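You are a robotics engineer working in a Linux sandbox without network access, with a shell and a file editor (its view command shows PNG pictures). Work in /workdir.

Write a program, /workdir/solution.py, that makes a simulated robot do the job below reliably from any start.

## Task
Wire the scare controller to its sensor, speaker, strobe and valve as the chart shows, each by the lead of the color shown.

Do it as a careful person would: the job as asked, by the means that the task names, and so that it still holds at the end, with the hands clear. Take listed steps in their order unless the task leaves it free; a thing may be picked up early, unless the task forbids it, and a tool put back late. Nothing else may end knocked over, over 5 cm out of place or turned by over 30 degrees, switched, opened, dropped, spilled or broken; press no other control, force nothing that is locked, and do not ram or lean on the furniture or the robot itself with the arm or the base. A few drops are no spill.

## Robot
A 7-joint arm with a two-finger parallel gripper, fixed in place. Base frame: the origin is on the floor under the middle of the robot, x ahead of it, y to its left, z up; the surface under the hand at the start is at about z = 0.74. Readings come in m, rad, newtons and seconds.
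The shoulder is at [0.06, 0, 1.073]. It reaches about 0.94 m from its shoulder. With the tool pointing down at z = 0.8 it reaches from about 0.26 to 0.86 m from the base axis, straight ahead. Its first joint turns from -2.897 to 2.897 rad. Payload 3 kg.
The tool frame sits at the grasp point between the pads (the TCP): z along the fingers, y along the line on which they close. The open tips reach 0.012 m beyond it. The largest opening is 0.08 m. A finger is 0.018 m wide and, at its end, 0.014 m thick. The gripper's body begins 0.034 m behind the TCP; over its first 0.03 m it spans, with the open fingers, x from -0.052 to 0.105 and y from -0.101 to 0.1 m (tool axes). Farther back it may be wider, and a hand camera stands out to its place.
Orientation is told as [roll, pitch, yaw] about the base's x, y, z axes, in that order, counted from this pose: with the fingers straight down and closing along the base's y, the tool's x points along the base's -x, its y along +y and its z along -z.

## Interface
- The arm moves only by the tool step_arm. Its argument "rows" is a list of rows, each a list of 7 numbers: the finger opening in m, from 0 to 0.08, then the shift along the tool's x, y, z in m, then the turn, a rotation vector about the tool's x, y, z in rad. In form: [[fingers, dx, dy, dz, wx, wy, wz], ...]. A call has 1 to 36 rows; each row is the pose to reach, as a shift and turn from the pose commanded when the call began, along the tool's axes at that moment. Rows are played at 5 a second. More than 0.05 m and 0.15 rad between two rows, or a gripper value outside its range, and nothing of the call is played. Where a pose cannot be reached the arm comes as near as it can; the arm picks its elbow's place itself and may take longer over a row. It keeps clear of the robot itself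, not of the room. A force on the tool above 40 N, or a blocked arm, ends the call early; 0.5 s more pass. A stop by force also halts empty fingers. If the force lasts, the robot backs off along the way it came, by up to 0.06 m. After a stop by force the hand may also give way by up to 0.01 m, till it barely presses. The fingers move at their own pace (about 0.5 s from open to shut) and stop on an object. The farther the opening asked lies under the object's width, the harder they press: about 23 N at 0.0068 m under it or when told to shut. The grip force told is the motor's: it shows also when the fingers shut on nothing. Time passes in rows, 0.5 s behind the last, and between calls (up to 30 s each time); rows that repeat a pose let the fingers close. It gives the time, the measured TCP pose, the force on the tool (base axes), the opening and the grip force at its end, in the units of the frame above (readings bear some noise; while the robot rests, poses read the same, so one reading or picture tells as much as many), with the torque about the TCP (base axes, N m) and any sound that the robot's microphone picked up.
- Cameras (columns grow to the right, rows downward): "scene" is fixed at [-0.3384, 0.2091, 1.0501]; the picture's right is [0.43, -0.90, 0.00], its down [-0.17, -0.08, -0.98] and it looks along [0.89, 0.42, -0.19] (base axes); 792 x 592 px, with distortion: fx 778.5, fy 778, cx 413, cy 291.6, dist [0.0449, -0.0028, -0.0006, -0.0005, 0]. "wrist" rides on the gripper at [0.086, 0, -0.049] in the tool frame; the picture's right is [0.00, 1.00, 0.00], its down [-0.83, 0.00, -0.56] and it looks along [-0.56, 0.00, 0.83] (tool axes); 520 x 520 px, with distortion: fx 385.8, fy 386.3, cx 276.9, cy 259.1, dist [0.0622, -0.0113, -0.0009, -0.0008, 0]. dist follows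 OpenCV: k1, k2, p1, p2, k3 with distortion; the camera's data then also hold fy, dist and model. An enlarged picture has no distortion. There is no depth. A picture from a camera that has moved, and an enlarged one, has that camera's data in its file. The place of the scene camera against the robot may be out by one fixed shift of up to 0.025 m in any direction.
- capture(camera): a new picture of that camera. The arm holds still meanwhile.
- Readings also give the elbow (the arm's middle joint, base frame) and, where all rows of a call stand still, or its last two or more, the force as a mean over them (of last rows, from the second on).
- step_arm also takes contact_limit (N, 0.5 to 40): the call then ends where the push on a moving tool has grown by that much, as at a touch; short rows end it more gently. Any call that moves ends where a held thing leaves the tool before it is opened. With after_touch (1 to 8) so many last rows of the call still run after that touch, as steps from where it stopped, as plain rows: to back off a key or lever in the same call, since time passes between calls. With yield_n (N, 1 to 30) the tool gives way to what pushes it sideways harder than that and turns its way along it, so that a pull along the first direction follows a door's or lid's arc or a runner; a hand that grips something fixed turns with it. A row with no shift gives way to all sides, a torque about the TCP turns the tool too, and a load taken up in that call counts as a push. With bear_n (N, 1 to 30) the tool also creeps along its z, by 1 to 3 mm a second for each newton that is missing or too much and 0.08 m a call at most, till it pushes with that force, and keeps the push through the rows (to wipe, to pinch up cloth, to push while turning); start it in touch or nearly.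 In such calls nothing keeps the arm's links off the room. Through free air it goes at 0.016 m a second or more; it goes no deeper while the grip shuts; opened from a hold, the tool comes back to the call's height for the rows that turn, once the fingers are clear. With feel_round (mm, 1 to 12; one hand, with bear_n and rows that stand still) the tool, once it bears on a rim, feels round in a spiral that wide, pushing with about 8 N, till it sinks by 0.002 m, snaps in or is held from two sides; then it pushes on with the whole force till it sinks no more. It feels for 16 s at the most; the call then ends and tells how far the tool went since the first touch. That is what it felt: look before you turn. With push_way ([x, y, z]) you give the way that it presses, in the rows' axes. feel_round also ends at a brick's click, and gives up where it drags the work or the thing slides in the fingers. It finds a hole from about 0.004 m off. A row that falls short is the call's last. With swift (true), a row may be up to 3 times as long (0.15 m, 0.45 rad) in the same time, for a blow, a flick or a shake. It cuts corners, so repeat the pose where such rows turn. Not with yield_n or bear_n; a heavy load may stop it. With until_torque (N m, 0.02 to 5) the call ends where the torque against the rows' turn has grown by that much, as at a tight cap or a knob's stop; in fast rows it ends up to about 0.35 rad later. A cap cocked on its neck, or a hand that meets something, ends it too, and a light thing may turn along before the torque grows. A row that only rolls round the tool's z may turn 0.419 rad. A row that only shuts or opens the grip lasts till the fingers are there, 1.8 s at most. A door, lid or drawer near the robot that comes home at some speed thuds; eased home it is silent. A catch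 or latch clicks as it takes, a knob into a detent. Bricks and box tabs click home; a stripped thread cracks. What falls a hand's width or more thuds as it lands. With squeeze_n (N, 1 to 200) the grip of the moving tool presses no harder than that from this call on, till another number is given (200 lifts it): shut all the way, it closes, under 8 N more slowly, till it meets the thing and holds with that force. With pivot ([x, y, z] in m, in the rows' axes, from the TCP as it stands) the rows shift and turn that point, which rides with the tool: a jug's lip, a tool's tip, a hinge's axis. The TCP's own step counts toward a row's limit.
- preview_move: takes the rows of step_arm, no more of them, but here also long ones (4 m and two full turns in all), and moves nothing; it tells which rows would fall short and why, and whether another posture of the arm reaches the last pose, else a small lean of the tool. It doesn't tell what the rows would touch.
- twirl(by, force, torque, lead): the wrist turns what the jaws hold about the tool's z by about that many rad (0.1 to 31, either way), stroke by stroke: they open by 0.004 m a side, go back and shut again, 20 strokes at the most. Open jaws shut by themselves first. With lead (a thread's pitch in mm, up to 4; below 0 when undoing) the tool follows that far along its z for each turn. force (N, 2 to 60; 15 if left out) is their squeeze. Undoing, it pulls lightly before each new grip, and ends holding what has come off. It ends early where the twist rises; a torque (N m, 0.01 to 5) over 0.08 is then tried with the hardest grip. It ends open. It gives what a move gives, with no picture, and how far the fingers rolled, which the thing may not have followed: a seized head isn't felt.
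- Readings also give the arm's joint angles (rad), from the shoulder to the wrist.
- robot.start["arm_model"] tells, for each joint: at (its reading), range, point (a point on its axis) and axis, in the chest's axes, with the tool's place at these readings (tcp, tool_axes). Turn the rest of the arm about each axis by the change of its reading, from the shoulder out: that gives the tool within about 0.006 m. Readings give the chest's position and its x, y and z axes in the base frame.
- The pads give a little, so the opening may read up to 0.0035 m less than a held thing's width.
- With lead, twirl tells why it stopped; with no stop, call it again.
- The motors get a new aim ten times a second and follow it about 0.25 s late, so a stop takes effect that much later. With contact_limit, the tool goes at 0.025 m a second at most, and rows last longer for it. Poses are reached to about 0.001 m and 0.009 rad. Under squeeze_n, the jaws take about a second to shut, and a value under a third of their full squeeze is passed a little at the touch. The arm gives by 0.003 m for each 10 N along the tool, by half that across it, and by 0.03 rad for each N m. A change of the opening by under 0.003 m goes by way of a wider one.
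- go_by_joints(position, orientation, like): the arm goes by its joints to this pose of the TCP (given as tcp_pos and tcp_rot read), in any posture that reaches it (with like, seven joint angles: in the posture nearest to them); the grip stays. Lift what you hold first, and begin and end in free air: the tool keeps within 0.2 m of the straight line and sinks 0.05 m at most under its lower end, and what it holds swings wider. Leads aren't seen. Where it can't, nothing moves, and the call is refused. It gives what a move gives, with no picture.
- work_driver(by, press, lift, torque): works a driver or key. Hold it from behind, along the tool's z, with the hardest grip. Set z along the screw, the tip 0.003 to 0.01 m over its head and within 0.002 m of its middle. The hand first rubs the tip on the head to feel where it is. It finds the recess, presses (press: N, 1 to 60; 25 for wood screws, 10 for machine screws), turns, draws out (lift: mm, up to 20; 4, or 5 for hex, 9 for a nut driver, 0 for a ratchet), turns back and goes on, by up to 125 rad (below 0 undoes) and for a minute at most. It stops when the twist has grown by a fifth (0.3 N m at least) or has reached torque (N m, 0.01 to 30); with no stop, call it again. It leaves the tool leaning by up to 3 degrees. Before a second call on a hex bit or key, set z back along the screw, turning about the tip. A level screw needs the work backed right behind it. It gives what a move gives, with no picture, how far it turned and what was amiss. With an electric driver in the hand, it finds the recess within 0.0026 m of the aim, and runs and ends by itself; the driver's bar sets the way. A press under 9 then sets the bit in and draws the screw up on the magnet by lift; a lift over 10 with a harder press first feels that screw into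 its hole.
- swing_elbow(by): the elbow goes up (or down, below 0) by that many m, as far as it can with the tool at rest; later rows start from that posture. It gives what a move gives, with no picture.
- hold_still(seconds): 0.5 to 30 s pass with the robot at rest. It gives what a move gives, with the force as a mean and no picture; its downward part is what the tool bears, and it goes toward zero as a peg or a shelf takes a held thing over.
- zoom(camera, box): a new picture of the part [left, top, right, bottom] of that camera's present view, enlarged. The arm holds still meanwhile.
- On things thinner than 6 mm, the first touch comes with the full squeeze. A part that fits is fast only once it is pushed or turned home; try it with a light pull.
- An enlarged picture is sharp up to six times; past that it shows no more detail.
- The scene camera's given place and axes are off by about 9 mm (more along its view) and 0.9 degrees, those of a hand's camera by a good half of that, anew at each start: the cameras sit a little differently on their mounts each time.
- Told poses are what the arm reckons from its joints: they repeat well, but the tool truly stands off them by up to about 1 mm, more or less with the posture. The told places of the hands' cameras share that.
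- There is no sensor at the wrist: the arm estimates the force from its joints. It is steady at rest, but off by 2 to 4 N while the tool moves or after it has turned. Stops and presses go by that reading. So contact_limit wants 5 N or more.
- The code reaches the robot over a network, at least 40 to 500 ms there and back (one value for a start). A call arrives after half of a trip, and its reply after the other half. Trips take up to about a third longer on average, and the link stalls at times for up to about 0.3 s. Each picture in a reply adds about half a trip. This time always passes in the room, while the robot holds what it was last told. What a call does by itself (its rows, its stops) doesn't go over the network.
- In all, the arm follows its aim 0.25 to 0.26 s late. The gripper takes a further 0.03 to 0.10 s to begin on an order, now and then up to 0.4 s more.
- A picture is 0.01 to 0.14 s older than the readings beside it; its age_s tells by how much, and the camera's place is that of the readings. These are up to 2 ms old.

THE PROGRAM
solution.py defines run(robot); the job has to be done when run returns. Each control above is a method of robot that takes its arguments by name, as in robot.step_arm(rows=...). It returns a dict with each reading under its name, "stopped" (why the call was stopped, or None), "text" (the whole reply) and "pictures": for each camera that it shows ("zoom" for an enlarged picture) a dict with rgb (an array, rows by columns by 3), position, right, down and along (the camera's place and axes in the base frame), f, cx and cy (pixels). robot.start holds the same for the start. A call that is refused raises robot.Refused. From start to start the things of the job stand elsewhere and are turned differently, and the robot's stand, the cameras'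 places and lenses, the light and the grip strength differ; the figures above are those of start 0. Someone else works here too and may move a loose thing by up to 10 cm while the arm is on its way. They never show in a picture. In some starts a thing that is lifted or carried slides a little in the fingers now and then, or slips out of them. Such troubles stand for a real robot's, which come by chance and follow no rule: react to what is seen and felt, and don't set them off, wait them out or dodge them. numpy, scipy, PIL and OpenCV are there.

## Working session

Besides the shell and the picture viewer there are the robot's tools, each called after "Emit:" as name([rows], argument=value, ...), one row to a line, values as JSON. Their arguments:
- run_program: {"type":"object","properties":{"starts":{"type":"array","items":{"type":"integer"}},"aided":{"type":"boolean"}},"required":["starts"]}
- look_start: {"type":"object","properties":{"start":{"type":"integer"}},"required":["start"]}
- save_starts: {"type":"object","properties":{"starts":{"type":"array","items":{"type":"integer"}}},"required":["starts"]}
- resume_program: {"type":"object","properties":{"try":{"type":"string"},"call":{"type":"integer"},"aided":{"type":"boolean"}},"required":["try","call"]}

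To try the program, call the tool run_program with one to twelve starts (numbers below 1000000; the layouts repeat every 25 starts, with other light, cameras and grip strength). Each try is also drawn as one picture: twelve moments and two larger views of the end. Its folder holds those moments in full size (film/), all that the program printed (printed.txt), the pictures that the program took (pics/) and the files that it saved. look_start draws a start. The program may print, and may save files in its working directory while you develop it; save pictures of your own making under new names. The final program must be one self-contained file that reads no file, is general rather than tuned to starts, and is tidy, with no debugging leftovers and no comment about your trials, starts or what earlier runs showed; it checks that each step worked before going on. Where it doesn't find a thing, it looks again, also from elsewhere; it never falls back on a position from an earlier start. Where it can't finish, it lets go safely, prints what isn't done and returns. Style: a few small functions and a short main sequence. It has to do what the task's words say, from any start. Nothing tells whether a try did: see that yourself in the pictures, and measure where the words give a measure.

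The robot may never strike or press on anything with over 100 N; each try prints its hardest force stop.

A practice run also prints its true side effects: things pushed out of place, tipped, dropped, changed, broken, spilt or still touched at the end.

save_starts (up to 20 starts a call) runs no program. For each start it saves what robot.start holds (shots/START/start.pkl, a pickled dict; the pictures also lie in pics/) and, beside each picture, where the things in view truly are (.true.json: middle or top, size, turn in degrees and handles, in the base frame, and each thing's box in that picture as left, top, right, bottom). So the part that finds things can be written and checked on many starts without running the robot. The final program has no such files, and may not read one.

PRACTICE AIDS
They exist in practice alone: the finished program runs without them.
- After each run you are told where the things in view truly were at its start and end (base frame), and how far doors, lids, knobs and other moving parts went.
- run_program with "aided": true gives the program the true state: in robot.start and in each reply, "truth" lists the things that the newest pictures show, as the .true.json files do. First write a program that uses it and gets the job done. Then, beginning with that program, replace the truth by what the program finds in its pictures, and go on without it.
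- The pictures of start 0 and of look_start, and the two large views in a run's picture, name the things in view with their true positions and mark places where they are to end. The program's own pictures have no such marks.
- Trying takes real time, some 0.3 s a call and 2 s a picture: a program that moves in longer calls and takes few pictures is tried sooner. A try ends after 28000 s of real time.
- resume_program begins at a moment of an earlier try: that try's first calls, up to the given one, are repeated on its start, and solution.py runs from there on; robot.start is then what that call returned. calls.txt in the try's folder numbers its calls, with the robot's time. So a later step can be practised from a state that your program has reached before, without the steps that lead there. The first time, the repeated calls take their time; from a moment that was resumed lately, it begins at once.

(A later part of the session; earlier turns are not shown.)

Emit:
run_program(starts=[600019,600023,600024,610000,610001,610002,610003,610004,610005,610006,610007,610009])

```text
start 600019: the program ran to its end; ended at 485 s after 274 calls; force stops 0; side effects: none; picture: runs/044_start600019/film.png
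truly, at the start (base frame, m): yellow lead middle [0.267, 0.49, 0.744]; yellow plug middle [0.086, 0.472, 0.746], turned -77.0 degrees; yellow plug middle [0.447, 0.509, 0.746], turned 78.0 degrees; green lead middle [0.347, 0.596, 0.743]; green plug middle [0.169, 0.619, 0.746], turned -1.0 degrees; green plug middle [0.518, 0.535, 0.746], turned -8.0 degrees; red lead middle [0.333, 0.484, 0.743]; red plug middle [0.153, 0.491, 0.746], turned -10.0 degrees; red plug middle [0.514, 0.483, 0.746], turned -11.0 degrees; blue lead middle [0.281, 0.575, 0.744]; blue plug middle [0.101, 0.56, 0.746], turned 141.0 degrees; blue plug middle [0.461, 0.597, 0.747], turned 7.0 degrees
truly, at the end (base frame, m): yellow lead middle [0.16, 0.591, 0.758]; yellow plug middle [0.07, 0.679, 0.776], turned 161.0 degrees; yellow plug middle [0.255, 0.679, 0.776], turned -73.0 degrees; green lead middle [0.383, 0.589, 0.757]; green plug middle [0.295, 0.679, 0.775], turned 85.0 degrees; green plug middle [0.465, 0.679, 0.776], turned -126.0 degrees; red lead middle [0.246, 0.588, 0.759]; red plug middle [0.165, 0.677, 0.776], turned 110.0 degrees; red plug middle [0.335, 0.677, 0.776], turned -132.0 degrees; blue lead middle [0.47, 0.591, 0.76]; blue plug middle [0.375, 0.677, 0.776], turned 103.0 degrees; blue plug middle [0.56, 0.677, 0.776], turned -58.0 degrees; wiring chart middle [0.371, 0.951, 0.873], turned 9.0 degrees
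All four leads are plugged in.

start 600023: the program ran to its end; ended at 671 s after 349 calls; force stops 0; side effects: none; picture: runs/044_start600023/film.png
truly, at the start (base frame, m): yellow lead middle [0.448, 0.522, 0.743]; yellow plug middle [0.275, 0.58, 0.746], turned -67.0 degrees; yellow plug middle [0.622, 0.464, 0.746], turned -16.0 degrees; green lead middle [0.487, 0.543, 0.744]; green plug middle [0.305, 0.521, 0.747], turned 8.0 degrees; green plug middle [0.667, 0.576, 0.746], turned 90.0 degrees; red lead middle [0.293, 0.478, 0.744]; red plug middle [0.118, 0.435, 0.746], turned -172.0 degrees; red plug middle [0.467, 0.529, 0.747], turned 16.0 degrees; blue lead middle [0.297, 0.485, 0.743]; blue plug middle [0.123, 0.509, 0.746], turned -25.0 degrees; blue plug middle [0.472, 0.452, 0.746], turned -28.0 degrees; scrap tray middle [-0.005, 0.52, 0.752], turned 0.0 degrees
truly, at the end (base frame, m): yellow lead middle [0.21, 0.491, 0.759]; yellow plug middle [0.12, 0.579, 0.776], turned 173.0 degrees; yellow plug middle [0.305, 0.579, 0.776], turned -4.0 degrees; green lead middle [0.433, 0.49, 0.757]; green plug middle [0.345, 0.579, 0.776], turned 65.0 degrees; green plug middle [0.515, 0.579, 0.776], turned -97.0 degrees; red lead middle [0.297, 0.488, 0.76]; red plug middle [0.215, 0.577, 0.776], turned -170.0 degrees; red plug middle [0.385, 0.577, 0.775], turned -84.0 degrees; blue lead middle [0.521, 0.491, 0.76]; blue plug middle [0.425, 0.577, 0.776], turned 49.0 degrees; blue plug middle [0.61, 0.577, 0.776], turned -45.0 degrees; wiring chart middle [0.451, 0.889, 0.873], turned -10.0 degrees
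All four leads are plugged in.

start 600024: the program ran to its end; ended at 612 s after 330 calls; force stops 0; side effects: none; picture: runs/044_start600024/film.png
truly, at the start (base frame, m): yellow lead middle [0.219, 0.456, 0.743]; yellow plug middle [0.036, 0.456, 0.746], turned -23.0 degrees; yellow plug middle [0.402, 0.457, 0.746], turned 8.0 degrees; green lead middle [0.241, 0.592, 0.745]; green plug middle [0.063, 0.632, 0.746], turned 0.0 degrees; green plug middle [0.42, 0.577, 0.746], turned -16.0 degrees; red lead middle [0.169, 0.55, 0.743]; red plug middle [-0.009, 0.518, 0.746], turned 12.0 degrees; red plug middle [0.347, 0.581, 0.746], turned 176.0 degrees; blue lead middle [0.315, 0.624, 0.743]; blue plug middle [0.141, 0.581, 0.746], turned -165.0 degrees; blue plug middle [0.494, 0.627, 0.746], turned 116.0 degrees
truly, at the end (base frame, m): yellow lead middle [0.11, 0.541, 0.758]; yellow plug middle [0.02, 0.629, 0.776], turned 116.0 degrees; yellow plug middle [0.205, 0.629, 0.776], turned 90.0 degrees; green lead middle [0.333, 0.539, 0.759]; green plug middle [0.245, 0.629, 0.775], turned 112.0 degrees; green plug middle [0.415, 0.629, 0.776], turned -9.0 degrees; red lead middle [0.196, 0.539, 0.758]; red plug middle [0.115, 0.627, 0.776], turned 122.0 degrees; red plug middle [0.285, 0.627, 0.776], turned -100.0 degrees; blue lead middle [0.42, 0.541, 0.757]; blue plug middle [0.325, 0.627, 0.776], turned 114.0 degrees; blue plug middle [0.51, 0.626, 0.775], turned -94.0 degrees; wiring chart middle [0.237, 0.929, 0.873], turned -7.0 degrees
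All four leads are plugged in.

start 610000: the program ran to its end; ended at 561 s after 308 calls; force stops 0; side effects: none; picture: runs/044_start610000/film.png
truly, at the start (base frame, m): yellow lead middle [0.399, 0.471, 0.743]; yellow plug middle [0.216, 0.473, 0.746], turned -24.0 degrees; yellow plug middle [0.582, 0.469, 0.746], turned 6.0 degrees; green lead middle [0.406, 0.6, 0.743]; green plug middle [0.225, 0.625, 0.746], turned 1.0 degrees; green plug middle [0.587, 0.575, 0.746], turned 10.0 degrees; red lead middle [0.483, 0.442, 0.743]; red plug middle [0.302, 0.448, 0.746], turned -5.0 degrees; red plug middle [0.663, 0.436, 0.746], turned -21.0 degrees; blue lead middle [0.427, 0.541, 0.743]; blue plug middle [0.246, 0.545, 0.746], turned 16.0 degrees; blue plug middle [0.607, 0.536, 0.746], turned 2.0 degrees
truly, at the end (base frame, m): yellow lead middle [0.26, 0.541, 0.759]; yellow plug middle [0.17, 0.629, 0.776], turned 94.0 degrees; yellow plug middle [0.355, 0.629, 0.776], turned 21.0 degrees; green lead middle [0.482, 0.539, 0.757]; green plug middle [0.395, 0.629, 0.776], turned 81.0 degrees; green plug middle [0.565, 0.629, 0.776], turned -46.0 degrees; red lead middle [0.347, 0.538, 0.76]; red plug middle [0.265, 0.627, 0.776], turned 174.0 degrees; red plug middle [0.435, 0.627, 0.776], turned -12.0 degrees; blue lead middle [0.571, 0.541, 0.761]; blue plug middle [0.475, 0.627, 0.776], turned 71.0 degrees; blue plug middle [0.66, 0.627, 0.776], turned -177.0 degrees; wiring chart middle [0.369, 0.885, 0.873], turned -13.0 degrees
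Setback: the green plug isn't held by its ends
All four leads are plugged in.

start 610001: the program ran to its end; ended at 611 s after 336 calls; force stops 0; side effects: none; picture: runs/044_start610001/film.png
truly, at the start (base frame, m): yellow lead middle [0.185, 0.417, 0.743]; yellow plug middle [0.002, 0.403, 0.746], turned -18.0 degrees; yellow plug middle [0.367, 0.432, 0.746], turned 12.0 degrees; green lead middle [0.447, 0.573, 0.743]; green plug middle [0.264, 0.574, 0.746], turned 8.0 degrees; green plug middle [0.63, 0.572, 0.746], turned 18.0 degrees; red lead middle [0.416, 0.419, 0.743]; red plug middle [0.239, 0.383, 0.746], turned 8.0 degrees; red plug middle [0.594, 0.455, 0.746], turned -8.0 degrees; blue lead middle [0.282, 0.497, 0.743]; blue plug middle [0.103, 0.524, 0.746], turned 8.0 degrees; blue plug middle [0.461, 0.469, 0.746], turned -5.0 degrees; scrap tray middle [-0.055, 0.52, 0.752], turned 0.0 degrees
truly, at the end (base frame, m): yellow lead middle [0.159, 0.492, 0.758]; yellow plug middle [0.07, 0.579, 0.776], turned 10.0 degrees; yellow plug middle [0.255, 0.579, 0.776], turned -13.0 degrees; green lead middle [0.382, 0.49, 0.756]; green plug middle [0.295, 0.579, 0.776], turned 74.0 degrees; green plug middle [0.465, 0.579, 0.776], turned -168.0 degrees; red lead middle [0.264, 0.494, 0.76]; red plug middle [0.165, 0.577, 0.776], turned 119.0 degrees; red plug middle [0.335, 0.577, 0.776], turned -120.0 degrees; blue lead middle [0.437, 0.509, 0.765]; blue plug middle [0.375, 0.576, 0.775], turned 95.0 degrees; blue plug middle [0.559, 0.577, 0.776], turned -28.0 degrees; wiring chart middle [0.334, 0.863, 0.873], turned -1.0 degrees
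All four leads are plugged in.

start 610002: the program ran to its end; ended at 549 s after 316 calls; force stops 0; side effects: none; picture: runs/044_start610002/film.png
truly, at the start (base frame, m): yellow lead middle [0.273, 0.468, 0.743]; yellow plug middle [0.091, 0.45, 0.746], turned -31.0 degrees; yellow plug middle [0.455, 0.463, 0.746], turned 34.0 degrees; green lead middle [0.367, 0.537, 0.744]; green plug middle [0.19, 0.577, 0.746], turned -69.0 degrees; green plug middle [0.53, 0.459, 0.747], turned -34.0 degrees; red lead middle [0.45, 0.507, 0.743]; red plug middle [0.271, 0.492, 0.746], turned 33.0 degrees; red plug middle [0.63, 0.513, 0.746], turned -1.0 degrees; blue lead middle [0.28, 0.606, 0.743]; blue plug middle [0.1, 0.586, 0.746], turned 23.0 degrees; blue plug middle [0.459, 0.626, 0.746], turned 10.0 degrees; knurled bezel middle [-0.12, 0.495, 0.753], turned 90.0 degrees; scrap tray middle [-0.005, 0.57, 0.752], turned 0.0 degrees
truly, at the end (base frame, m): yellow lead middle [0.209, 0.541, 0.759]; yellow plug middle [0.12, 0.629, 0.776], turned 62.0 degrees; yellow plug middle [0.305, 0.629, 0.776], turned 167.0 degrees; green lead middle [0.434, 0.539, 0.758]; green plug middle [0.345, 0.629, 0.776], turned 28.0 degrees; green plug middle [0.515, 0.629, 0.776], turned -100.0 degrees; red lead middle [0.297, 0.538, 0.76]; red plug middle [0.215, 0.627, 0.776], turned -96.0 degrees; red plug middle [0.385, 0.627, 0.776], turned -96.0 degrees; blue lead middle [0.521, 0.541, 0.757]; blue plug middle [0.425, 0.627, 0.776], turned 57.0 degrees; blue plug middle [0.61, 0.627, 0.775], turned -112.0 degrees; wiring chart middle [0.467, 0.909, 0.873], turned 4.0 degrees
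All four leads are plugged in.

start 610003: the program ran to its end; ended at 815 s after 408 calls; force stops 0; side effects: none; picture: runs/044_start610003/film.png
truly, at the start (base frame, m): yellow lead middle [0.414, 0.456, 0.743]; yellow plug middle [0.232, 0.432, 0.746], turned -15.0 degrees; yellow plug middle [0.595, 0.48, 0.746], turned 15.0 degrees; green lead middle [0.439, 0.568, 0.743]; green plug middle [0.257, 0.565, 0.747], turned 6.0 degrees; green plug middle [0.621, 0.565, 0.746], turned 13.0 degrees; red lead middle [0.381, 0.392, 0.743]; red plug middle [0.201, 0.374, 0.746], turned 3.0 degrees; red plug middle [0.56, 0.41, 0.746], turned -14.0 degrees; blue lead middle [0.312, 0.571, 0.744]; blue plug middle [0.132, 0.568, 0.746], turned 98.0 degrees; blue plug middle [0.492, 0.58, 0.747], turned 7.0 degrees; scrap tray middle [-0.005, 0.52, 0.752], turned 0.0 degrees
truly, at the end (base frame, m): yellow lead middle [0.21, 0.491, 0.759]; yellow plug middle [0.12, 0.579, 0.776], turned 74.0 degrees; yellow plug middle [0.305, 0.579, 0.776], turned 161.0 degrees; green lead middle [0.439, 0.493, 0.759]; green plug middle [0.345, 0.579, 0.776], turned 128.0 degrees; green plug middle [0.515, 0.579, 0.776], turned -88.0 degrees; red lead middle [0.297, 0.488, 0.761]; red plug middle [0.215, 0.577, 0.776], turned 105.0 degrees; red plug middle [0.385, 0.577, 0.776], turned -117.0 degrees; blue lead middle [0.508, 0.498, 0.756]; blue plug middle [0.425, 0.577, 0.776], turned 139.0 degrees; blue plug middle [0.61, 0.577, 0.776], turned -48.0 degrees; wiring chart middle [0.483, 0.877, 0.873], turned -7.0 degrees
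Setback: the blue plug isn't held by its sides
Setback: the blue plug isn't held by its sides
All four leads are plugged in.

start 610004: the program ran to its end; ended at 650 s after 353 calls; force stops 0; side effects: none; picture: runs/044_start610004/film.png
truly, at the start (base frame, m): yellow lead middle [0.286, 0.536, 0.743]; yellow plug middle [0.104, 0.543, 0.746], turned -161.0 degrees; yellow plug middle [0.469, 0.533, 0.746], turned 0.0 degrees; green lead middle [0.297, 0.665, 0.743]; green plug middle [0.115, 0.655, 0.746], turned 12.0 degrees; green plug middle [0.48, 0.676, 0.746], turned 21.0 degrees; red lead middle [0.408, 0.523, 0.744]; red plug middle [0.229, 0.549, 0.747], turned -9.0 degrees; red plug middle [0.588, 0.504, 0.746], turned -43.0 degrees; blue lead middle [0.212, 0.598, 0.743]; blue plug middle [0.032, 0.608, 0.746], turned 14.0 degrees; blue plug middle [0.393, 0.588, 0.746], turned 0.0 degrees; scrap tray middle [-0.105, 0.62, 0.752], turned 0.0 degrees
truly, at the end (base frame, m): yellow lead middle [0.109, 0.591, 0.758]; yellow plug middle [0.02, 0.679, 0.776], turned 75.0 degrees; yellow plug middle [0.205, 0.679, 0.776], turned -128.0 degrees; green lead middle [0.333, 0.589, 0.757]; green plug middle [0.245, 0.679, 0.776], turned 118.0 degrees; green plug middle [0.415, 0.679, 0.776], turned -101.0 degrees; red lead middle [0.197, 0.588, 0.76]; red plug middle [0.115, 0.677, 0.776], turned 112.0 degrees; red plug middle [0.285, 0.677, 0.776], turned -13.0 degrees; blue lead middle [0.42, 0.591, 0.76]; blue plug middle [0.325, 0.677, 0.776], turned 55.0 degrees; blue plug middle [0.51, 0.677, 0.776], turned -15.0 degrees; wiring chart middle [0.384, 0.932, 0.873], turned -6.0 degrees
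All four leads are plugged in.

start 610005: the program ran to its end; ended at 677 s after 352 calls; force stops 0; side effects: none; picture: runs/044_start610005/film.png
truly, at the start (base frame, m): yellow lead middle [0.264, 0.474, 0.743]; yellow plug middle [0.081, 0.48, 0.746], turned -25.0 degrees; yellow plug middle [0.447, 0.468, 0.746], turned 5.0 degrees; green lead middle [0.3, 0.623, 0.743]; green plug middle [0.117, 0.624, 0.746], turned 8.0 degrees; green plug middle [0.483, 0.622, 0.746], turned 18.0 degrees; red lead middle [0.197, 0.521, 0.743]; red plug middle [0.02, 0.56, 0.746], turned 55.0 degrees; red plug middle [0.374, 0.487, 0.746], turned -106.0 degrees; blue lead middle [0.31, 0.53, 0.743]; blue plug middle [0.13, 0.543, 0.746], turned 12.0 degrees; blue plug middle [0.49, 0.517, 0.746], turned 1.0 degrees
truly, at the end (base frame, m): yellow lead middle [0.06, 0.541, 0.758]; yellow plug middle [-0.03, 0.629, 0.776], turned 137.0 degrees; yellow plug middle [0.155, 0.629, 0.776], turned -19.0 degrees; green lead middle [0.283, 0.539, 0.757]; green plug middle [0.195, 0.629, 0.776], turned 74.0 degrees; green plug middle [0.365, 0.629, 0.776], turned -92.0 degrees; red lead middle [0.147, 0.538, 0.76]; red plug middle [0.065, 0.627, 0.776], turned 81.0 degrees; red plug middle [0.235, 0.627, 0.776], turned -123.0 degrees; blue lead middle [0.37, 0.54, 0.76]; blue plug middle [0.275, 0.627, 0.776], turned 84.0 degrees; blue plug middle [0.46, 0.627, 0.776], turned -73.0 degrees; wiring chart middle [0.297, 0.884, 0.873], turned -5.0 degrees
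All four leads are plugged in.

start 610006: the program ran to its end; ended at 669 s after 360 calls; force stops 0; side effects: none; picture: runs/044_start610006/film.png
truly, at the start (base frame, m): yellow lead middle [0.226, 0.599, 0.743]; yellow plug middle [0.044, 0.6, 0.746], turned -10.0 degrees; yellow plug middle [0.408, 0.617, 0.746], turned 40.0 degrees; green lead middle [0.409, 0.558, 0.743]; green plug middle [0.229, 0.529, 0.749], turned 97.0 degrees; green plug middle [0.591, 0.565, 0.746], turned -72.0 degrees; red lead middle [0.409, 0.438, 0.743]; red plug middle [0.23, 0.412, 0.746], turned 5.0 degrees; red plug middle [0.588, 0.463, 0.746], turned -11.0 degrees; blue lead middle [0.279, 0.529, 0.743]; blue plug middle [0.099, 0.544, 0.746], turned 13.0 degrees; blue plug middle [0.459, 0.515, 0.746], turned -8.0 degrees; knurled bezel middle [-0.17, 0.495, 0.753], turned 90.0 degrees; scrap tray middle [-0.055, 0.57, 0.752], turned 0.0 degrees
truly, at the end (base frame, m): yellow lead middle [0.16, 0.541, 0.758]; yellow plug middle [0.07, 0.629, 0.776], turned 89.0 degrees; green lead middle [0.384, 0.539, 0.758]; green plug middle [0.295, 0.629, 0.776], turned 102.0 degrees; green plug middle [0.465, 0.629, 0.776], turned -61.0 degrees; red lead middle [0.247, 0.538, 0.761]; red plug middle [0.165, 0.627, 0.776], turned -119.0 degrees; red plug middle [0.335, 0.627, 0.776], turned -52.0 degrees; blue lead middle [0.471, 0.541, 0.758]; blue plug middle [0.375, 0.627, 0.776], turned 116.0 degrees; blue plug middle [0.56, 0.627, 0.776], turned -40.0 degrees; wiring chart middle [0.371, 0.93, 0.873], turned 7.0 degrees
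Setback: the green plug isn't held by its sides
All four leads are plugged in.

start 610007: the program ran to its end; ended at 548 s after 312 calls; force stops 0; side effects: none; picture: runs/044_start610007/film.png
truly, at the start (base frame, m): yellow lead middle [0.323, 0.546, 0.743]; yellow plug middle [0.14, 0.552, 0.746], turned -35.0 degrees; yellow plug middle [0.506, 0.541, 0.746], turned -15.0 degrees; green lead middle [0.316, 0.602, 0.744]; green plug middle [0.134, 0.593, 0.746], turned 7.0 degrees; green plug middle [0.494, 0.575, 0.746], turned 29.0 degrees; red lead middle [0.205, 0.489, 0.743]; red plug middle [0.025, 0.487, 0.746], turned -2.0 degrees; red plug middle [0.386, 0.492, 0.746], turned -19.0 degrees; blue lead middle [0.237, 0.607, 0.743]; blue plug middle [0.066, 0.635, 0.746], turned -21.0 degrees; blue plug middle [0.407, 0.554, 0.746], turned 37.0 degrees
truly, at the end (base frame, m): yellow lead middle [0.109, 0.591, 0.758]; yellow plug middle [0.02, 0.679, 0.776], turned 78.0 degrees; yellow plug middle [0.205, 0.679, 0.776], turned -22.0 degrees; green lead middle [0.333, 0.59, 0.756]; green plug middle [0.245, 0.679, 0.776], turned 74.0 degrees; green plug middle [0.415, 0.679, 0.776], turned -91.0 degrees; red lead middle [0.198, 0.588, 0.76]; red plug middle [0.115, 0.677, 0.776], turned 90.0 degrees; red plug middle [0.285, 0.677, 0.776], turned -32.0 degrees; blue lead middle [0.42, 0.591, 0.758]; blue plug middle [0.325, 0.677, 0.776], turned 33.0 degrees; blue plug middle [0.51, 0.677, 0.776], turned -51.0 degrees; wiring chart middle [0.36, 0.917, 0.873], turned 0.0 degrees
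All four leads are plugged in.

start 610009: the program ran to its end; ended at 828 s after 447 calls; force stops 0; side effects: none; picture: runs/044_start610009/film.png
truly, at the start (base frame, m): yellow lead middle [0.262, 0.535, 0.743]; yellow plug middle [0.083, 0.517, 0.746], turned 5.0 degrees; yellow plug middle [0.44, 0.555, 0.746], turned 17.0 degrees; green lead middle [0.181, 0.635, 0.743]; green plug middle [-0.002, 0.629, 0.746], turned 11.0 degrees; green plug middle [0.364, 0.642, 0.746], turned 20.0 degrees; red lead middle [0.149, 0.528, 0.744]; red plug middle [-0.032, 0.525, 0.746], turned 89.0 degrees; red plug middle [0.33, 0.533, 0.751], turned -87.0 degrees; blue lead middle [0.276, 0.554, 0.744]; blue plug middle [0.101, 0.593, 0.746], turned -113.0 degrees; blue plug middle [0.452, 0.514, 0.746], turned -13.0 degrees
truly, at the end (base frame, m): yellow lead middle [0.059, 0.591, 0.761]; yellow plug middle [-0.03, 0.679, 0.776], turned 174.0 degrees; yellow plug middle [0.155, 0.679, 0.776], turned 98.0 degrees; green lead middle [0.283, 0.589, 0.758]; green plug middle [0.195, 0.679, 0.776], turned 91.0 degrees; green plug middle [0.365, 0.679, 0.776], turned -73.0 degrees; red lead middle [0.19, 0.616, 0.764]; red plug middle [0.066, 0.676, 0.776], turned 178.0 degrees; red plug middle [0.235, 0.677, 0.776], turned -74.0 degrees; blue lead middle [0.36, 0.594, 0.755]; blue plug middle [0.275, 0.677, 0.776], turned -110.0 degrees; blue plug middle [0.46, 0.677, 0.776], turned -21.0 degrees; wiring chart middle [0.272, 0.93, 0.873], turned 1.0 degrees
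Setback: the yellow plug isn't held by its sides
Setback: the yellow plug isn't held by its sides
Setback: the blue plug isn't held by its sides
All four leads are plugged in.
```

```bash
cd /workdir && python3 - <<'E'
import cv2,glob,numpy as np
rows=[]
for s in (610006,610009):
    f=sorted(glob.glob(f'runs/044_start{s}/pics/*_zoom.png'))[-10:]
    im=[cv2.rotate(cv2.imread(x),cv2.ROTATE_180) for x in f]
    sv=np.hstack([cv2.resize(i,(400,400)) for i in im[:2]])
    g=[cv2.resize(i,(200,200)) for i in im[2:]]
    rows.append(np.hstack([sv,np.vstack([np.hstack(g[:4]),np.hstack(g[4:])])]))
cv2.imwrite('pics/end2.png',np.vstack(rows))
E
```

```text
(no output)
```

View /workdir/pics/end2.png

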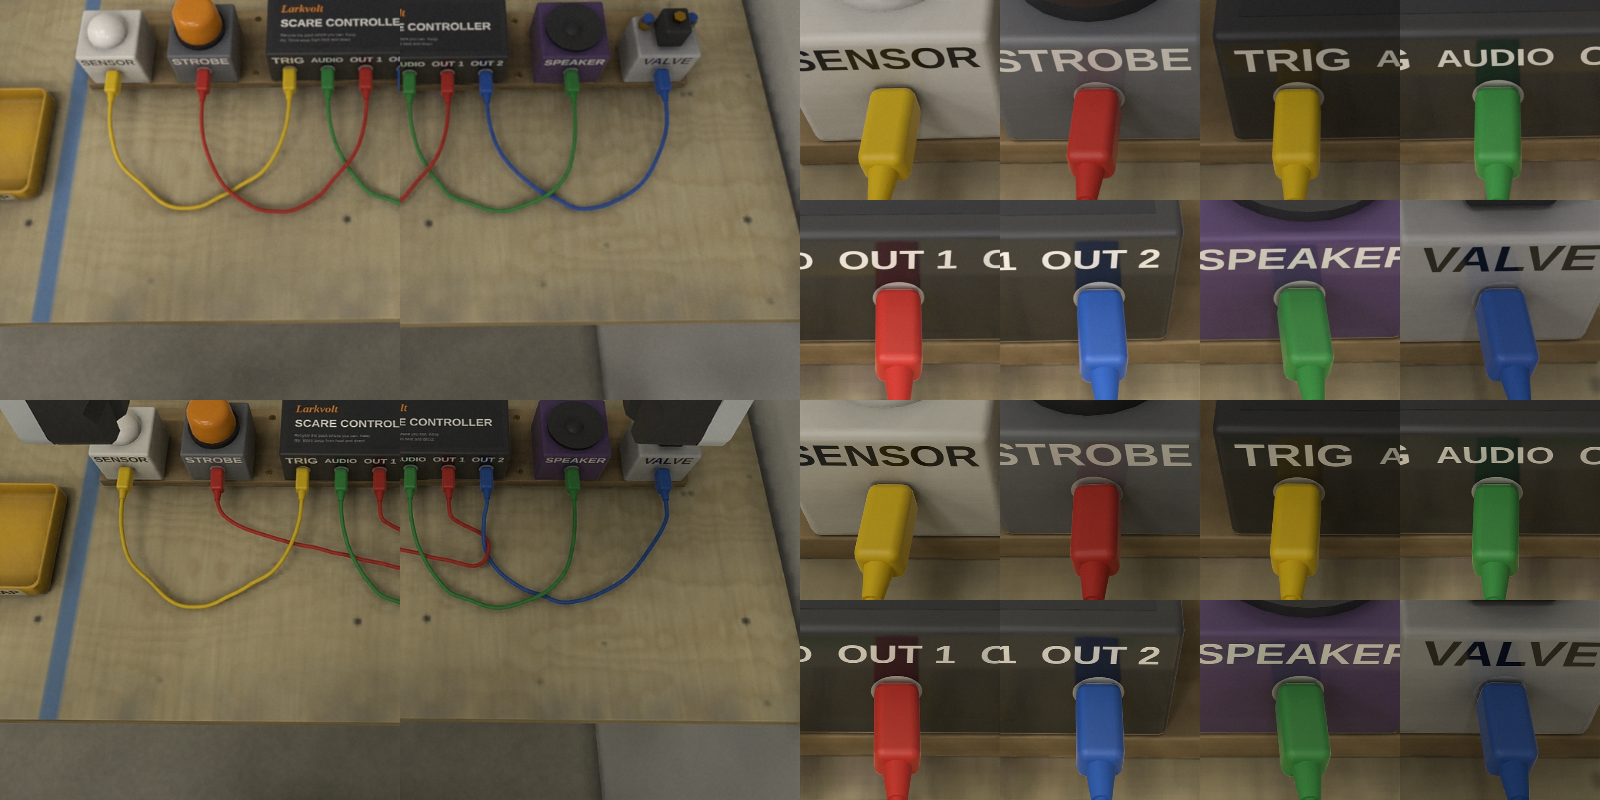

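Emit:
run_program(starts=[610008,610010,610011,610012,610013,610014,610015,610016,610017,610018,610020,610021])

```text
start 610008: the program ran to its end; ended at 540 s after 309 calls; force stops 0; side effects: none; picture: runs/045_start610008/film.png
truly, at the start (base frame, m): yellow lead middle [0.211, 0.413, 0.743]; yellow plug middle [0.029, 0.398, 0.746], turned -9.0 degrees; yellow plug middle [0.393, 0.425, 0.746], turned 6.0 degrees; green lead middle [0.282, 0.534, 0.743]; green plug middle [0.099, 0.547, 0.746], turned 5.0 degrees; green plug middle [0.464, 0.521, 0.746], turned 14.0 degrees; red lead middle [0.395, 0.388, 0.743]; red plug middle [0.215, 0.375, 0.746], turned -37.0 degrees; red plug middle [0.575, 0.38, 0.746], turned -73.0 degrees; blue lead middle [0.367, 0.455, 0.743]; blue plug middle [0.186, 0.446, 0.746], turned 20.0 degrees; blue plug middle [0.547, 0.464, 0.746], turned 6.0 degrees
truly, at the end (base frame, m): yellow lead middle [0.109, 0.491, 0.759]; yellow plug middle [0.02, 0.579, 0.776], turned 170.0 degrees; yellow plug middle [0.205, 0.579, 0.776], turned 13.0 degrees; green lead middle [0.333, 0.49, 0.757]; green plug middle [0.245, 0.579, 0.776], turned 82.0 degrees; green plug middle [0.415, 0.579, 0.776], turned -102.0 degrees; red lead middle [0.196, 0.488, 0.759]; red plug middle [0.115, 0.577, 0.775], turned 94.0 degrees; red plug middle [0.285, 0.577, 0.775], turned -90.0 degrees; blue lead middle [0.42, 0.491, 0.76]; blue plug middle [0.325, 0.577, 0.776], turned 134.0 degrees; blue plug middle [0.51, 0.577, 0.776], turned -127.0 degrees; wiring chart middle [0.233, 0.872, 0.873], turned 8.0 degrees
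All four leads are plugged in.

start 610010: the program ran to its end; ended at 539 s after 289 calls; force stops 0; side effects: none; picture: runs/045_start610010/film.png
truly, at the start (base frame, m): yellow lead middle [0.144, 0.515, 0.743]; yellow plug middle [-0.038, 0.524, 0.746], turned -110.0 degrees; yellow plug middle [0.326, 0.497, 0.747], turned -7.0 degrees; green lead middle [0.261, 0.622, 0.744]; green plug middle [0.081, 0.655, 0.747], turned -18.0 degrees; green plug middle [0.443, 0.608, 0.746], turned 153.0 degrees; red lead middle [0.269, 0.506, 0.743]; red plug middle [0.089, 0.498, 0.746], turned 1.0 degrees; red plug middle [0.45, 0.514, 0.746], turned -25.0 degrees; blue lead middle [0.189, 0.64, 0.743]; blue plug middle [0.013, 0.598, 0.746], turned 174.0 degrees; blue plug middle [0.365, 0.679, 0.746], turned -136.0 degrees
truly, at the end (base frame, m): yellow lead middle [0.109, 0.591, 0.759]; yellow plug middle [0.02, 0.679, 0.776], turned 113.0 degrees; green lead middle [0.333, 0.589, 0.758]; green plug middle [0.245, 0.679, 0.776], turned 38.0 degrees; green plug middle [0.415, 0.679, 0.776], turned -87.0 degrees; red lead middle [0.197, 0.588, 0.76]; red plug middle [0.115, 0.677, 0.776], turned 79.0 degrees; red plug middle [0.285, 0.677, 0.776], turned -119.0 degrees; blue lead middle [0.421, 0.591, 0.757]; blue plug middle [0.325, 0.677, 0.776], turned 81.0 degrees; blue plug middle [0.51, 0.677, 0.776], turned -86.0 degrees; wiring chart middle [0.343, 0.916, 0.873], turned 2.0 degrees
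All four leads are plugged in.

start 610011: the program ran to its end; ended at 606 s after 310 calls; force stops 0; side effects: none; picture: runs/045_start610011/film.png
truly, at the start (base frame, m): yellow lead middle [0.418, 0.547, 0.743]; yellow plug middle [0.236, 0.524, 0.746], turned -16.0 degrees; yellow plug middle [0.599, 0.571, 0.746], turned 14.0 degrees; green lead middle [0.269, 0.628, 0.743]; green plug middle [0.09, 0.589, 0.746], turned 26.0 degrees; green plug middle [0.449, 0.661, 0.746], turned 56.0 degrees; red lead middle [0.379, 0.513, 0.743]; red plug middle [0.2, 0.489, 0.746], turned 5.0 degrees; red plug middle [0.558, 0.537, 0.746], turned -12.0 degrees; blue lead middle [0.241, 0.627, 0.744]; blue plug middle [0.071, 0.685, 0.746], turned -137.0 degrees; blue plug middle [0.413, 0.574, 0.746], turned 142.0 degrees; scrap tray middle [-0.005, 0.62, 0.752], turned 0.0 degrees; knurled bezel middle [-0.12, 0.545, 0.753], turned 90.0 degrees
truly, at the end (base frame, m): yellow lead middle [0.209, 0.591, 0.758]; yellow plug middle [0.12, 0.679, 0.776], turned 129.0 degrees; yellow plug middle [0.305, 0.679, 0.776], turned -92.0 degrees; green lead middle [0.432, 0.589, 0.757]; green plug middle [0.345, 0.679, 0.776], turned 99.0 degrees; green plug middle [0.515, 0.679, 0.776], turned -53.0 degrees; red lead middle [0.296, 0.588, 0.76]; red plug middle [0.215, 0.677, 0.776], turned 125.0 degrees; red plug middle [0.385, 0.677, 0.776], turned -39.0 degrees; blue lead middle [0.52, 0.59, 0.762]; blue plug middle [0.425, 0.677, 0.776], turned 98.0 degrees; blue plug middle [0.61, 0.677, 0.776], turned 180.0 degrees; wiring chart middle [0.455, 0.979, 0.873], turned 1.0 degrees
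All four leads are plugged in.

start 610012: the program ran to its end; ended at 555 s after 294 calls; force stops 0; side effects: none; picture: runs/045_start610012/film.png
truly, at the start (base frame, m): yellow lead middle [0.141, 0.42, 0.743]; yellow plug middle [-0.042, 0.408, 0.746], turned -19.0 degrees; yellow plug middle [0.324, 0.432, 0.746], turned 11.0 degrees; green lead middle [0.31, 0.5, 0.743]; green plug middle [0.128, 0.516, 0.746], turned 5.0 degrees; green plug middle [0.492, 0.484, 0.746], turned 19.0 degrees; red lead middle [0.211, 0.386, 0.743]; red plug middle [0.391, 0.377, 0.746], turned -22.0 degrees; blue lead middle [0.235, 0.473, 0.743]; blue plug middle [0.054, 0.467, 0.746], turned 22.0 degrees; blue plug middle [0.416, 0.479, 0.746], turned -2.0 degrees
truly, at the end (base frame, m): yellow lead middle [0.059, 0.491, 0.759]; yellow plug middle [-0.03, 0.579, 0.776], turned 100.0 degrees; yellow plug middle [0.155, 0.579, 0.776], turned -31.0 degrees; green lead middle [0.283, 0.489, 0.757]; green plug middle [0.195, 0.579, 0.776], turned 80.0 degrees; green plug middle [0.365, 0.579, 0.776], turned -157.0 degrees; red lead middle [0.147, 0.488, 0.76]; red plug middle [0.065, 0.577, 0.776], turned -101.0 degrees; red plug middle [0.235, 0.577, 0.776], turned -81.0 degrees; blue lead middle [0.37, 0.49, 0.76]; blue plug middle [0.275, 0.577, 0.776], turned 82.0 degrees; blue plug middle [0.46, 0.577, 0.776], turned -79.0 degrees; wiring chart middle [0.176, 0.883, 0.873], turned 20.0 degrees
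All four leads are plugged in.

start 610013: the program ran to its end; ended at 559 s after 323 calls; force stops 0; side effects: none; picture: runs/045_start610013/film.png
truly, at the start (base frame, m): yellow lead middle [0.236, 0.513, 0.743]; yellow plug middle [0.055, 0.486, 0.746], turned -14.0 degrees; yellow plug middle [0.417, 0.54, 0.746], turned 16.0 degrees; green lead middle [0.36, 0.628, 0.743]; green plug middle [0.177, 0.638, 0.746], turned 13.0 degrees; green plug middle [0.543, 0.623, 0.746], turned 8.0 degrees; red lead middle [0.332, 0.463, 0.743]; red plug middle [0.151, 0.461, 0.746], turned -2.0 degrees; red plug middle [0.513, 0.465, 0.746], turned -19.0 degrees; blue lead middle [0.253, 0.654, 0.743]; blue plug middle [0.072, 0.663, 0.746], turned 21.0 degrees; blue plug middle [0.432, 0.633, 0.746], turned 36.0 degrees; knurled bezel middle [-0.17, 0.545, 0.753], turned 90.0 degrees; scrap tray middle [-0.055, 0.62, 0.752], turned 0.0 degrees
truly, at the end (base frame, m): yellow lead middle [0.159, 0.591, 0.759]; yellow plug middle [0.07, 0.679, 0.776], turned 92.0 degrees; yellow plug middle [0.255, 0.679, 0.776], turned -35.0 degrees; green lead middle [0.383, 0.59, 0.758]; green plug middle [0.295, 0.679, 0.776], turned 21.0 degrees; green plug middle [0.465, 0.679, 0.776], turned -78.0 degrees; red lead middle [0.246, 0.588, 0.76]; red plug middle [0.165, 0.677, 0.776], turned 94.0 degrees; red plug middle [0.335, 0.677, 0.776], turned -83.0 degrees; blue lead middle [0.47, 0.591, 0.758]; blue plug middle [0.375, 0.677, 0.776], turned 60.0 degrees; blue plug middle [0.56, 0.677, 0.776], turned -91.0 degrees; wiring chart middle [0.273, 0.927, 0.873], turned -3.0 degrees
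All four leads are plugged in.

start 610014: the program ran to its end; ended at 558 s after 323 calls; force stops 0; side effects: none; picture: runs/045_start610014/film.png
truly, at the start (base frame, m): yellow lead middle [0.178, 0.412, 0.743]; yellow plug middle [-0.004, 0.395, 0.746], turned -17.0 degrees; yellow plug middle [0.36, 0.43, 0.746], turned 13.0 degrees; green lead middle [0.367, 0.542, 0.743]; green plug middle [0.186, 0.512, 0.747], turned 12.0 degrees; green plug middle [0.548, 0.57, 0.746], turned 103.0 degrees; red lead middle [0.265, 0.377, 0.743]; red plug middle [0.084, 0.362, 0.746], turned 2.0 degrees; red plug middle [0.445, 0.392, 0.746], turned -15.0 degrees; blue lead middle [0.273, 0.503, 0.743]; blue plug middle [0.096, 0.534, 0.746], turned -7.0 degrees; blue plug middle [0.451, 0.469, 0.746], turned -2.0 degrees
truly, at the end (base frame, m): yellow lead middle [0.11, 0.491, 0.759]; yellow plug middle [0.02, 0.579, 0.776], turned 9.0 degrees; yellow plug middle [0.205, 0.579, 0.776], turned 54.0 degrees; green lead middle [0.334, 0.489, 0.758]; green plug middle [0.245, 0.579, 0.776], turned 92.0 degrees; green plug middle [0.415, 0.579, 0.776], turned -86.0 degrees; red lead middle [0.197, 0.488, 0.76]; red plug middle [0.115, 0.577, 0.776], turned 80.0 degrees; red plug middle [0.285, 0.577, 0.776], turned -139.0 degrees; blue lead middle [0.421, 0.491, 0.758]; blue plug middle [0.325, 0.577, 0.776], turned 164.0 degrees; blue plug middle [0.51, 0.577, 0.776], turned -86.0 degrees; wiring chart middle [0.395, 0.864, 0.873], turned -2.0 degrees
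All four leads are plugged in.

start 610015: the program ran to its end; ended at 623 s after 343 calls; force stops 0; side effects: none; picture: runs/045_start610015/film.png
truly, at the start (base frame, m): yellow lead middle [0.151, 0.439, 0.743]; yellow plug middle [-0.03, 0.464, 0.746], turned -28.0 degrees; yellow plug middle [0.332, 0.412, 0.746], turned -16.0 degrees; green lead middle [0.338, 0.583, 0.743]; green plug middle [0.158, 0.551, 0.747], turned 10.0 degrees; green plug middle [0.518, 0.616, 0.746], turned 35.0 degrees; red lead middle [0.276, 0.453, 0.744]; red plug middle [0.098, 0.422, 0.746], turned -4.0 degrees; red plug middle [0.454, 0.48, 0.746], turned 34.0 degrees; blue lead middle [0.224, 0.552, 0.743]; blue plug middle [0.045, 0.577, 0.746], turned 7.0 degrees; blue plug middle [0.403, 0.527, 0.746], turned 1.0 degrees
truly, at the end (base frame, m): yellow lead middle [0.059, 0.541, 0.761]; yellow plug middle [-0.03, 0.629, 0.776], turned 118.0 degrees; yellow plug middle [0.155, 0.629, 0.776], turned 15.0 degrees; green lead middle [0.282, 0.539, 0.758]; green plug middle [0.195, 0.629, 0.776], turned 99.0 degrees; green plug middle [0.365, 0.629, 0.776], turned -94.0 degrees; red lead middle [0.146, 0.539, 0.759]; red plug middle [0.065, 0.627, 0.776], turned 90.0 degrees; red plug middle [0.235, 0.627, 0.776], turned -83.0 degrees; blue lead middle [0.37, 0.541, 0.758]; blue plug middle [0.275, 0.627, 0.776], turned 111.0 degrees; blue plug middle [0.46, 0.627, 0.776], turned -77.0 degrees; wiring chart middle [0.286, 0.936, 0.873], turned -1.0 degrees
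Setback: the red plug isn't held by its sides
All four leads are plugged in.

start 610016: the program ran to its end; ended at 632 s after 331 calls; force stops 0; side effects: none; picture: runs/045_start610016/film.png
truly, at the start (base frame, m): yellow lead middle [0.274, 0.395, 0.743]; yellow plug middle [0.091, 0.383, 0.746], turned -19.0 degrees; yellow plug middle [0.457, 0.407, 0.746], turned 12.0 degrees; green lead middle [0.233, 0.521, 0.743]; green plug middle [0.05, 0.511, 0.746], turned 13.0 degrees; green plug middle [0.415, 0.537, 0.746], turned 29.0 degrees; red lead middle [0.444, 0.489, 0.744]; red plug middle [0.271, 0.537, 0.747], turned -23.0 degrees; red plug middle [0.623, 0.464, 0.746], turned -58.0 degrees; blue lead middle [0.328, 0.504, 0.743]; blue plug middle [0.152, 0.461, 0.746], turned 35.0 degrees; blue plug middle [0.503, 0.548, 0.746], turned 15.0 degrees; knurled bezel middle [-0.17, 0.445, 0.753], turned 90.0 degrees; scrap tray middle [-0.055, 0.52, 0.752], turned 0.0 degrees
truly, at the end (base frame, m): yellow lead middle [0.16, 0.491, 0.761]; yellow plug middle [0.07, 0.579, 0.776], turned 176.0 degrees; yellow plug middle [0.255, 0.579, 0.776], turned 55.0 degrees; green lead middle [0.383, 0.489, 0.757]; green plug middle [0.295, 0.579, 0.776], turned 91.0 degrees; green plug middle [0.465, 0.579, 0.776], turned -64.0 degrees; red lead middle [0.247, 0.488, 0.758]; red plug middle [0.165, 0.577, 0.776], turned 87.0 degrees; red plug middle [0.335, 0.577, 0.776], turned 3.0 degrees; blue lead middle [0.471, 0.491, 0.759]; blue plug middle [0.375, 0.577, 0.776], turned 54.0 degrees; blue plug middle [0.56, 0.576, 0.775], turned -90.0 degrees; wiring chart middle [0.387, 0.848, 0.873], turned 20.0 degrees
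All four leads are plugged in.

start 610017: the program ran to its end; ended at 660 s after 349 calls; force stops 0; side effects: none; picture: runs/045_start610017/film.png
truly, at the start (base frame, m): yellow lead middle [0.184, 0.579, 0.743]; yellow plug middle [0.002, 0.562, 0.746], turned -18.0 degrees; yellow plug middle [0.366, 0.597, 0.746], turned 12.0 degrees; green lead middle [0.293, 0.621, 0.743]; green plug middle [0.11, 0.61, 0.746], turned 12.0 degrees; green plug middle [0.475, 0.631, 0.746], turned 21.0 degrees; red lead middle [0.27, 0.459, 0.743]; red plug middle [0.09, 0.452, 0.746], turned -1.0 degrees; red plug middle [0.451, 0.466, 0.746], turned -17.0 degrees; blue lead middle [0.218, 0.527, 0.743]; blue plug middle [0.037, 0.528, 0.746], turned 17.0 degrees; blue plug middle [0.399, 0.526, 0.746], turned 3.0 degrees
truly, at the end (base frame, m): yellow lead middle [0.109, 0.541, 0.758]; yellow plug middle [0.02, 0.629, 0.776], turned 157.0 degrees; yellow plug middle [0.205, 0.629, 0.776], turned -42.0 degrees; green lead middle [0.333, 0.539, 0.757]; green plug middle [0.245, 0.629, 0.776], turned 104.0 degrees; green plug middle [0.415, 0.629, 0.776], turned -106.0 degrees; red lead middle [0.197, 0.538, 0.76]; red plug middle [0.115, 0.627, 0.776], turned 128.0 degrees; red plug middle [0.285, 0.627, 0.776], turned -1.0 degrees; blue lead middle [0.421, 0.54, 0.76]; blue plug middle [0.325, 0.627, 0.776], turned 163.0 degrees; blue plug middle [0.51, 0.627, 0.776], turned -117.0 degrees; wiring chart middle [0.248, 0.93, 0.873], turned -21.0 degrees
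Setback: the red plug isn't held by its sides
All four leads are plugged in.

start 610018: the program ran to its end; ended at 486 s after 287 calls; force stops 0; side effects: none; picture: runs/045_start610018/film.png
truly, at the start (base frame, m): yellow lead middle [0.259, 0.494, 0.743]; yellow plug middle [0.078, 0.471, 0.746], turned -95.0 degrees; yellow plug middle [0.441, 0.517, 0.746], turned 55.0 degrees; green lead middle [0.395, 0.642, 0.743]; green plug middle [0.216, 0.68, 0.746], turned -3.0 degrees; green plug middle [0.574, 0.603, 0.746], turned 6.0 degrees; red lead middle [0.401, 0.502, 0.743]; red plug middle [0.221, 0.504, 0.747], turned -9.0 degrees; red plug middle [0.581, 0.515, 0.746], turned 74.0 degrees; blue lead middle [0.249, 0.545, 0.743]; blue plug middle [0.071, 0.515, 0.746], turned 27.0 degrees; blue plug middle [0.428, 0.575, 0.746], turned 13.0 degrees
truly, at the end (base frame, m): yellow lead middle [0.159, 0.591, 0.761]; yellow plug middle [0.07, 0.679, 0.776], turned 92.0 degrees; yellow plug middle [0.255, 0.679, 0.776], turned -58.0 degrees; green lead middle [0.382, 0.59, 0.757]; green plug middle [0.295, 0.679, 0.776], turned 78.0 degrees; green plug middle [0.465, 0.679, 0.776], turned -100.0 degrees; red lead middle [0.247, 0.589, 0.758]; red plug middle [0.165, 0.677, 0.776], turned 110.0 degrees; red plug middle [0.335, 0.677, 0.776], turned -72.0 degrees; blue lead middle [0.47, 0.591, 0.76]; blue plug middle [0.375, 0.677, 0.776], turned 46.0 degrees; blue plug middle [0.56, 0.677, 0.776], turned -66.0 degrees; wiring chart middle [0.273, 0.962, 0.873], turned -15.0 degrees
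All four leads are plugged in.

start 610020: the program ran to its end; ended at 631 s after 316 calls; force stops 0; side effects: none; picture: runs/045_start610020/film.png
truly, at the start (base frame, m): yellow lead middle [0.196, 0.483, 0.743]; yellow plug middle [0.014, 0.486, 0.746], turned -32.0 degrees; yellow plug middle [0.379, 0.496, 0.746], turned 22.0 degrees; green lead middle [0.339, 0.546, 0.743]; green plug middle [0.156, 0.546, 0.746], turned 9.0 degrees; green plug middle [0.522, 0.546, 0.746], turned 18.0 degrees; red lead middle [0.274, 0.452, 0.743]; red plug middle [0.093, 0.438, 0.746], turned 4.0 degrees; red plug middle [0.454, 0.465, 0.746], turned -15.0 degrees; blue lead middle [0.308, 0.602, 0.743]; blue plug middle [0.127, 0.594, 0.746], turned 20.0 degrees; blue plug middle [0.489, 0.61, 0.746], turned 6.0 degrees; scrap tray middle [-0.105, 0.57, 0.752], turned 0.0 degrees
truly, at the end (base frame, m): yellow lead middle [0.11, 0.542, 0.758]; yellow plug middle [0.02, 0.629, 0.776], turned 136.0 degrees; yellow plug middle [0.205, 0.629, 0.776], turned -144.0 degrees; green lead middle [0.333, 0.539, 0.759]; green plug middle [0.245, 0.629, 0.776], turned 97.0 degrees; green plug middle [0.415, 0.629, 0.776], turned -102.0 degrees; red lead middle [0.197, 0.539, 0.757]; red plug middle [0.115, 0.627, 0.776], turned 87.0 degrees; red plug middle [0.285, 0.627, 0.776], turned -72.0 degrees; blue lead middle [0.42, 0.541, 0.758]; blue plug middle [0.325, 0.627, 0.776], turned 89.0 degrees; blue plug middle [0.51, 0.627, 0.776], turned -67.0 degrees; wiring chart middle [0.252, 0.935, 0.873], turned -9.0 degrees
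All four leads are plugged in.

start 610021: the program ran to its end; ended at 651 s after 357 calls; force stops 0; side effects: none; picture: runs/045_start610021/film.png
truly, at the start (base frame, m): yellow lead middle [0.184, 0.509, 0.743]; yellow plug middle [0.364, 0.49, 0.746], turned -8.0 degrees; green lead middle [0.222, 0.624, 0.743]; green plug middle [0.405, 0.629, 0.746], turned 20.0 degrees; red lead middle [0.356, 0.545, 0.743]; red plug middle [0.175, 0.547, 0.746], turned -4.0 degrees; red plug middle [0.536, 0.543, 0.746], turned -20.0 degrees; blue lead middle [0.271, 0.495, 0.744]; blue plug middle [0.097, 0.532, 0.746], turned 21.0 degrees; blue plug middle [0.446, 0.461, 0.746], turned -71.0 degrees
truly, at the end (base frame, m): yellow lead middle [0.109, 0.541, 0.758]; yellow plug middle [0.205, 0.629, 0.776], turned -178.0 degrees; green lead middle [0.333, 0.54, 0.757]; green plug middle [0.245, 0.629, 0.776], turned 106.0 degrees; green plug middle [0.415, 0.629, 0.776], turned -62.0 degrees; red lead middle [0.197, 0.538, 0.759]; red plug middle [0.115, 0.627, 0.776], turned 91.0 degrees; red plug middle [0.285, 0.627, 0.776], turned -93.0 degrees; blue lead middle [0.42, 0.541, 0.76]; blue plug middle [0.325, 0.627, 0.776], turned -171.0 degrees; blue plug middle [0.51, 0.627, 0.776], turned -80.0 degrees; wiring chart middle [0.355, 0.87, 0.873], turned 8.0 degrees
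All four leads are plugged in.
```

```bash
cd /workdir && python3 - <<'E'
import cv2,glob,numpy as np
rows=[]
for s in (610010,610021):
    f=sorted(glob.glob(f'runs/045_start{s}/pics/*_zoom.png'))[-10:]
    im=[cv2.rotate(cv2.imread(x),cv2.ROTATE_180) for x in f]
    sv=np.hstack([cv2.resize(i,(400,400)) for i in im[:2]])
    g=[cv2.resize(i,(200,200)) for i in im[2:]]
    rows.append(np.hstack([sv,np.vstack([np.hstack(g[:4]),np.hstack(g[4:])])]))
cv2.imwrite('pics/end3.png',np.vstack(rows))
E
cmp solution.py runs/045_start610021/solution.py && cmp solution.py runs/044_start600019/solution.py && echo same; grep -nE "open\(|pickle|truth|imwrite|TODO|debug" solution.py; grep -n "print(" solution.py; grep -c Setback runs/04[45]_*/printed.txt | grep -v ':0'
```

```text
same
996:            print("Setback:", setback)
1012:        print(f"Not plugged in: {missing}" if missing else "All four leads are plugged in.")
1015:        print("The wiring isn't done:", trouble)
runs/044_start610000/printed.txt:1
runs/044_start610003/printed.txt:2
runs/044_start610006/printed.txt:1
runs/044_start610009/printed.txt:3
runs/045_start610015/printed.txt:1
runs/045_start610017/printed.txt:1
```

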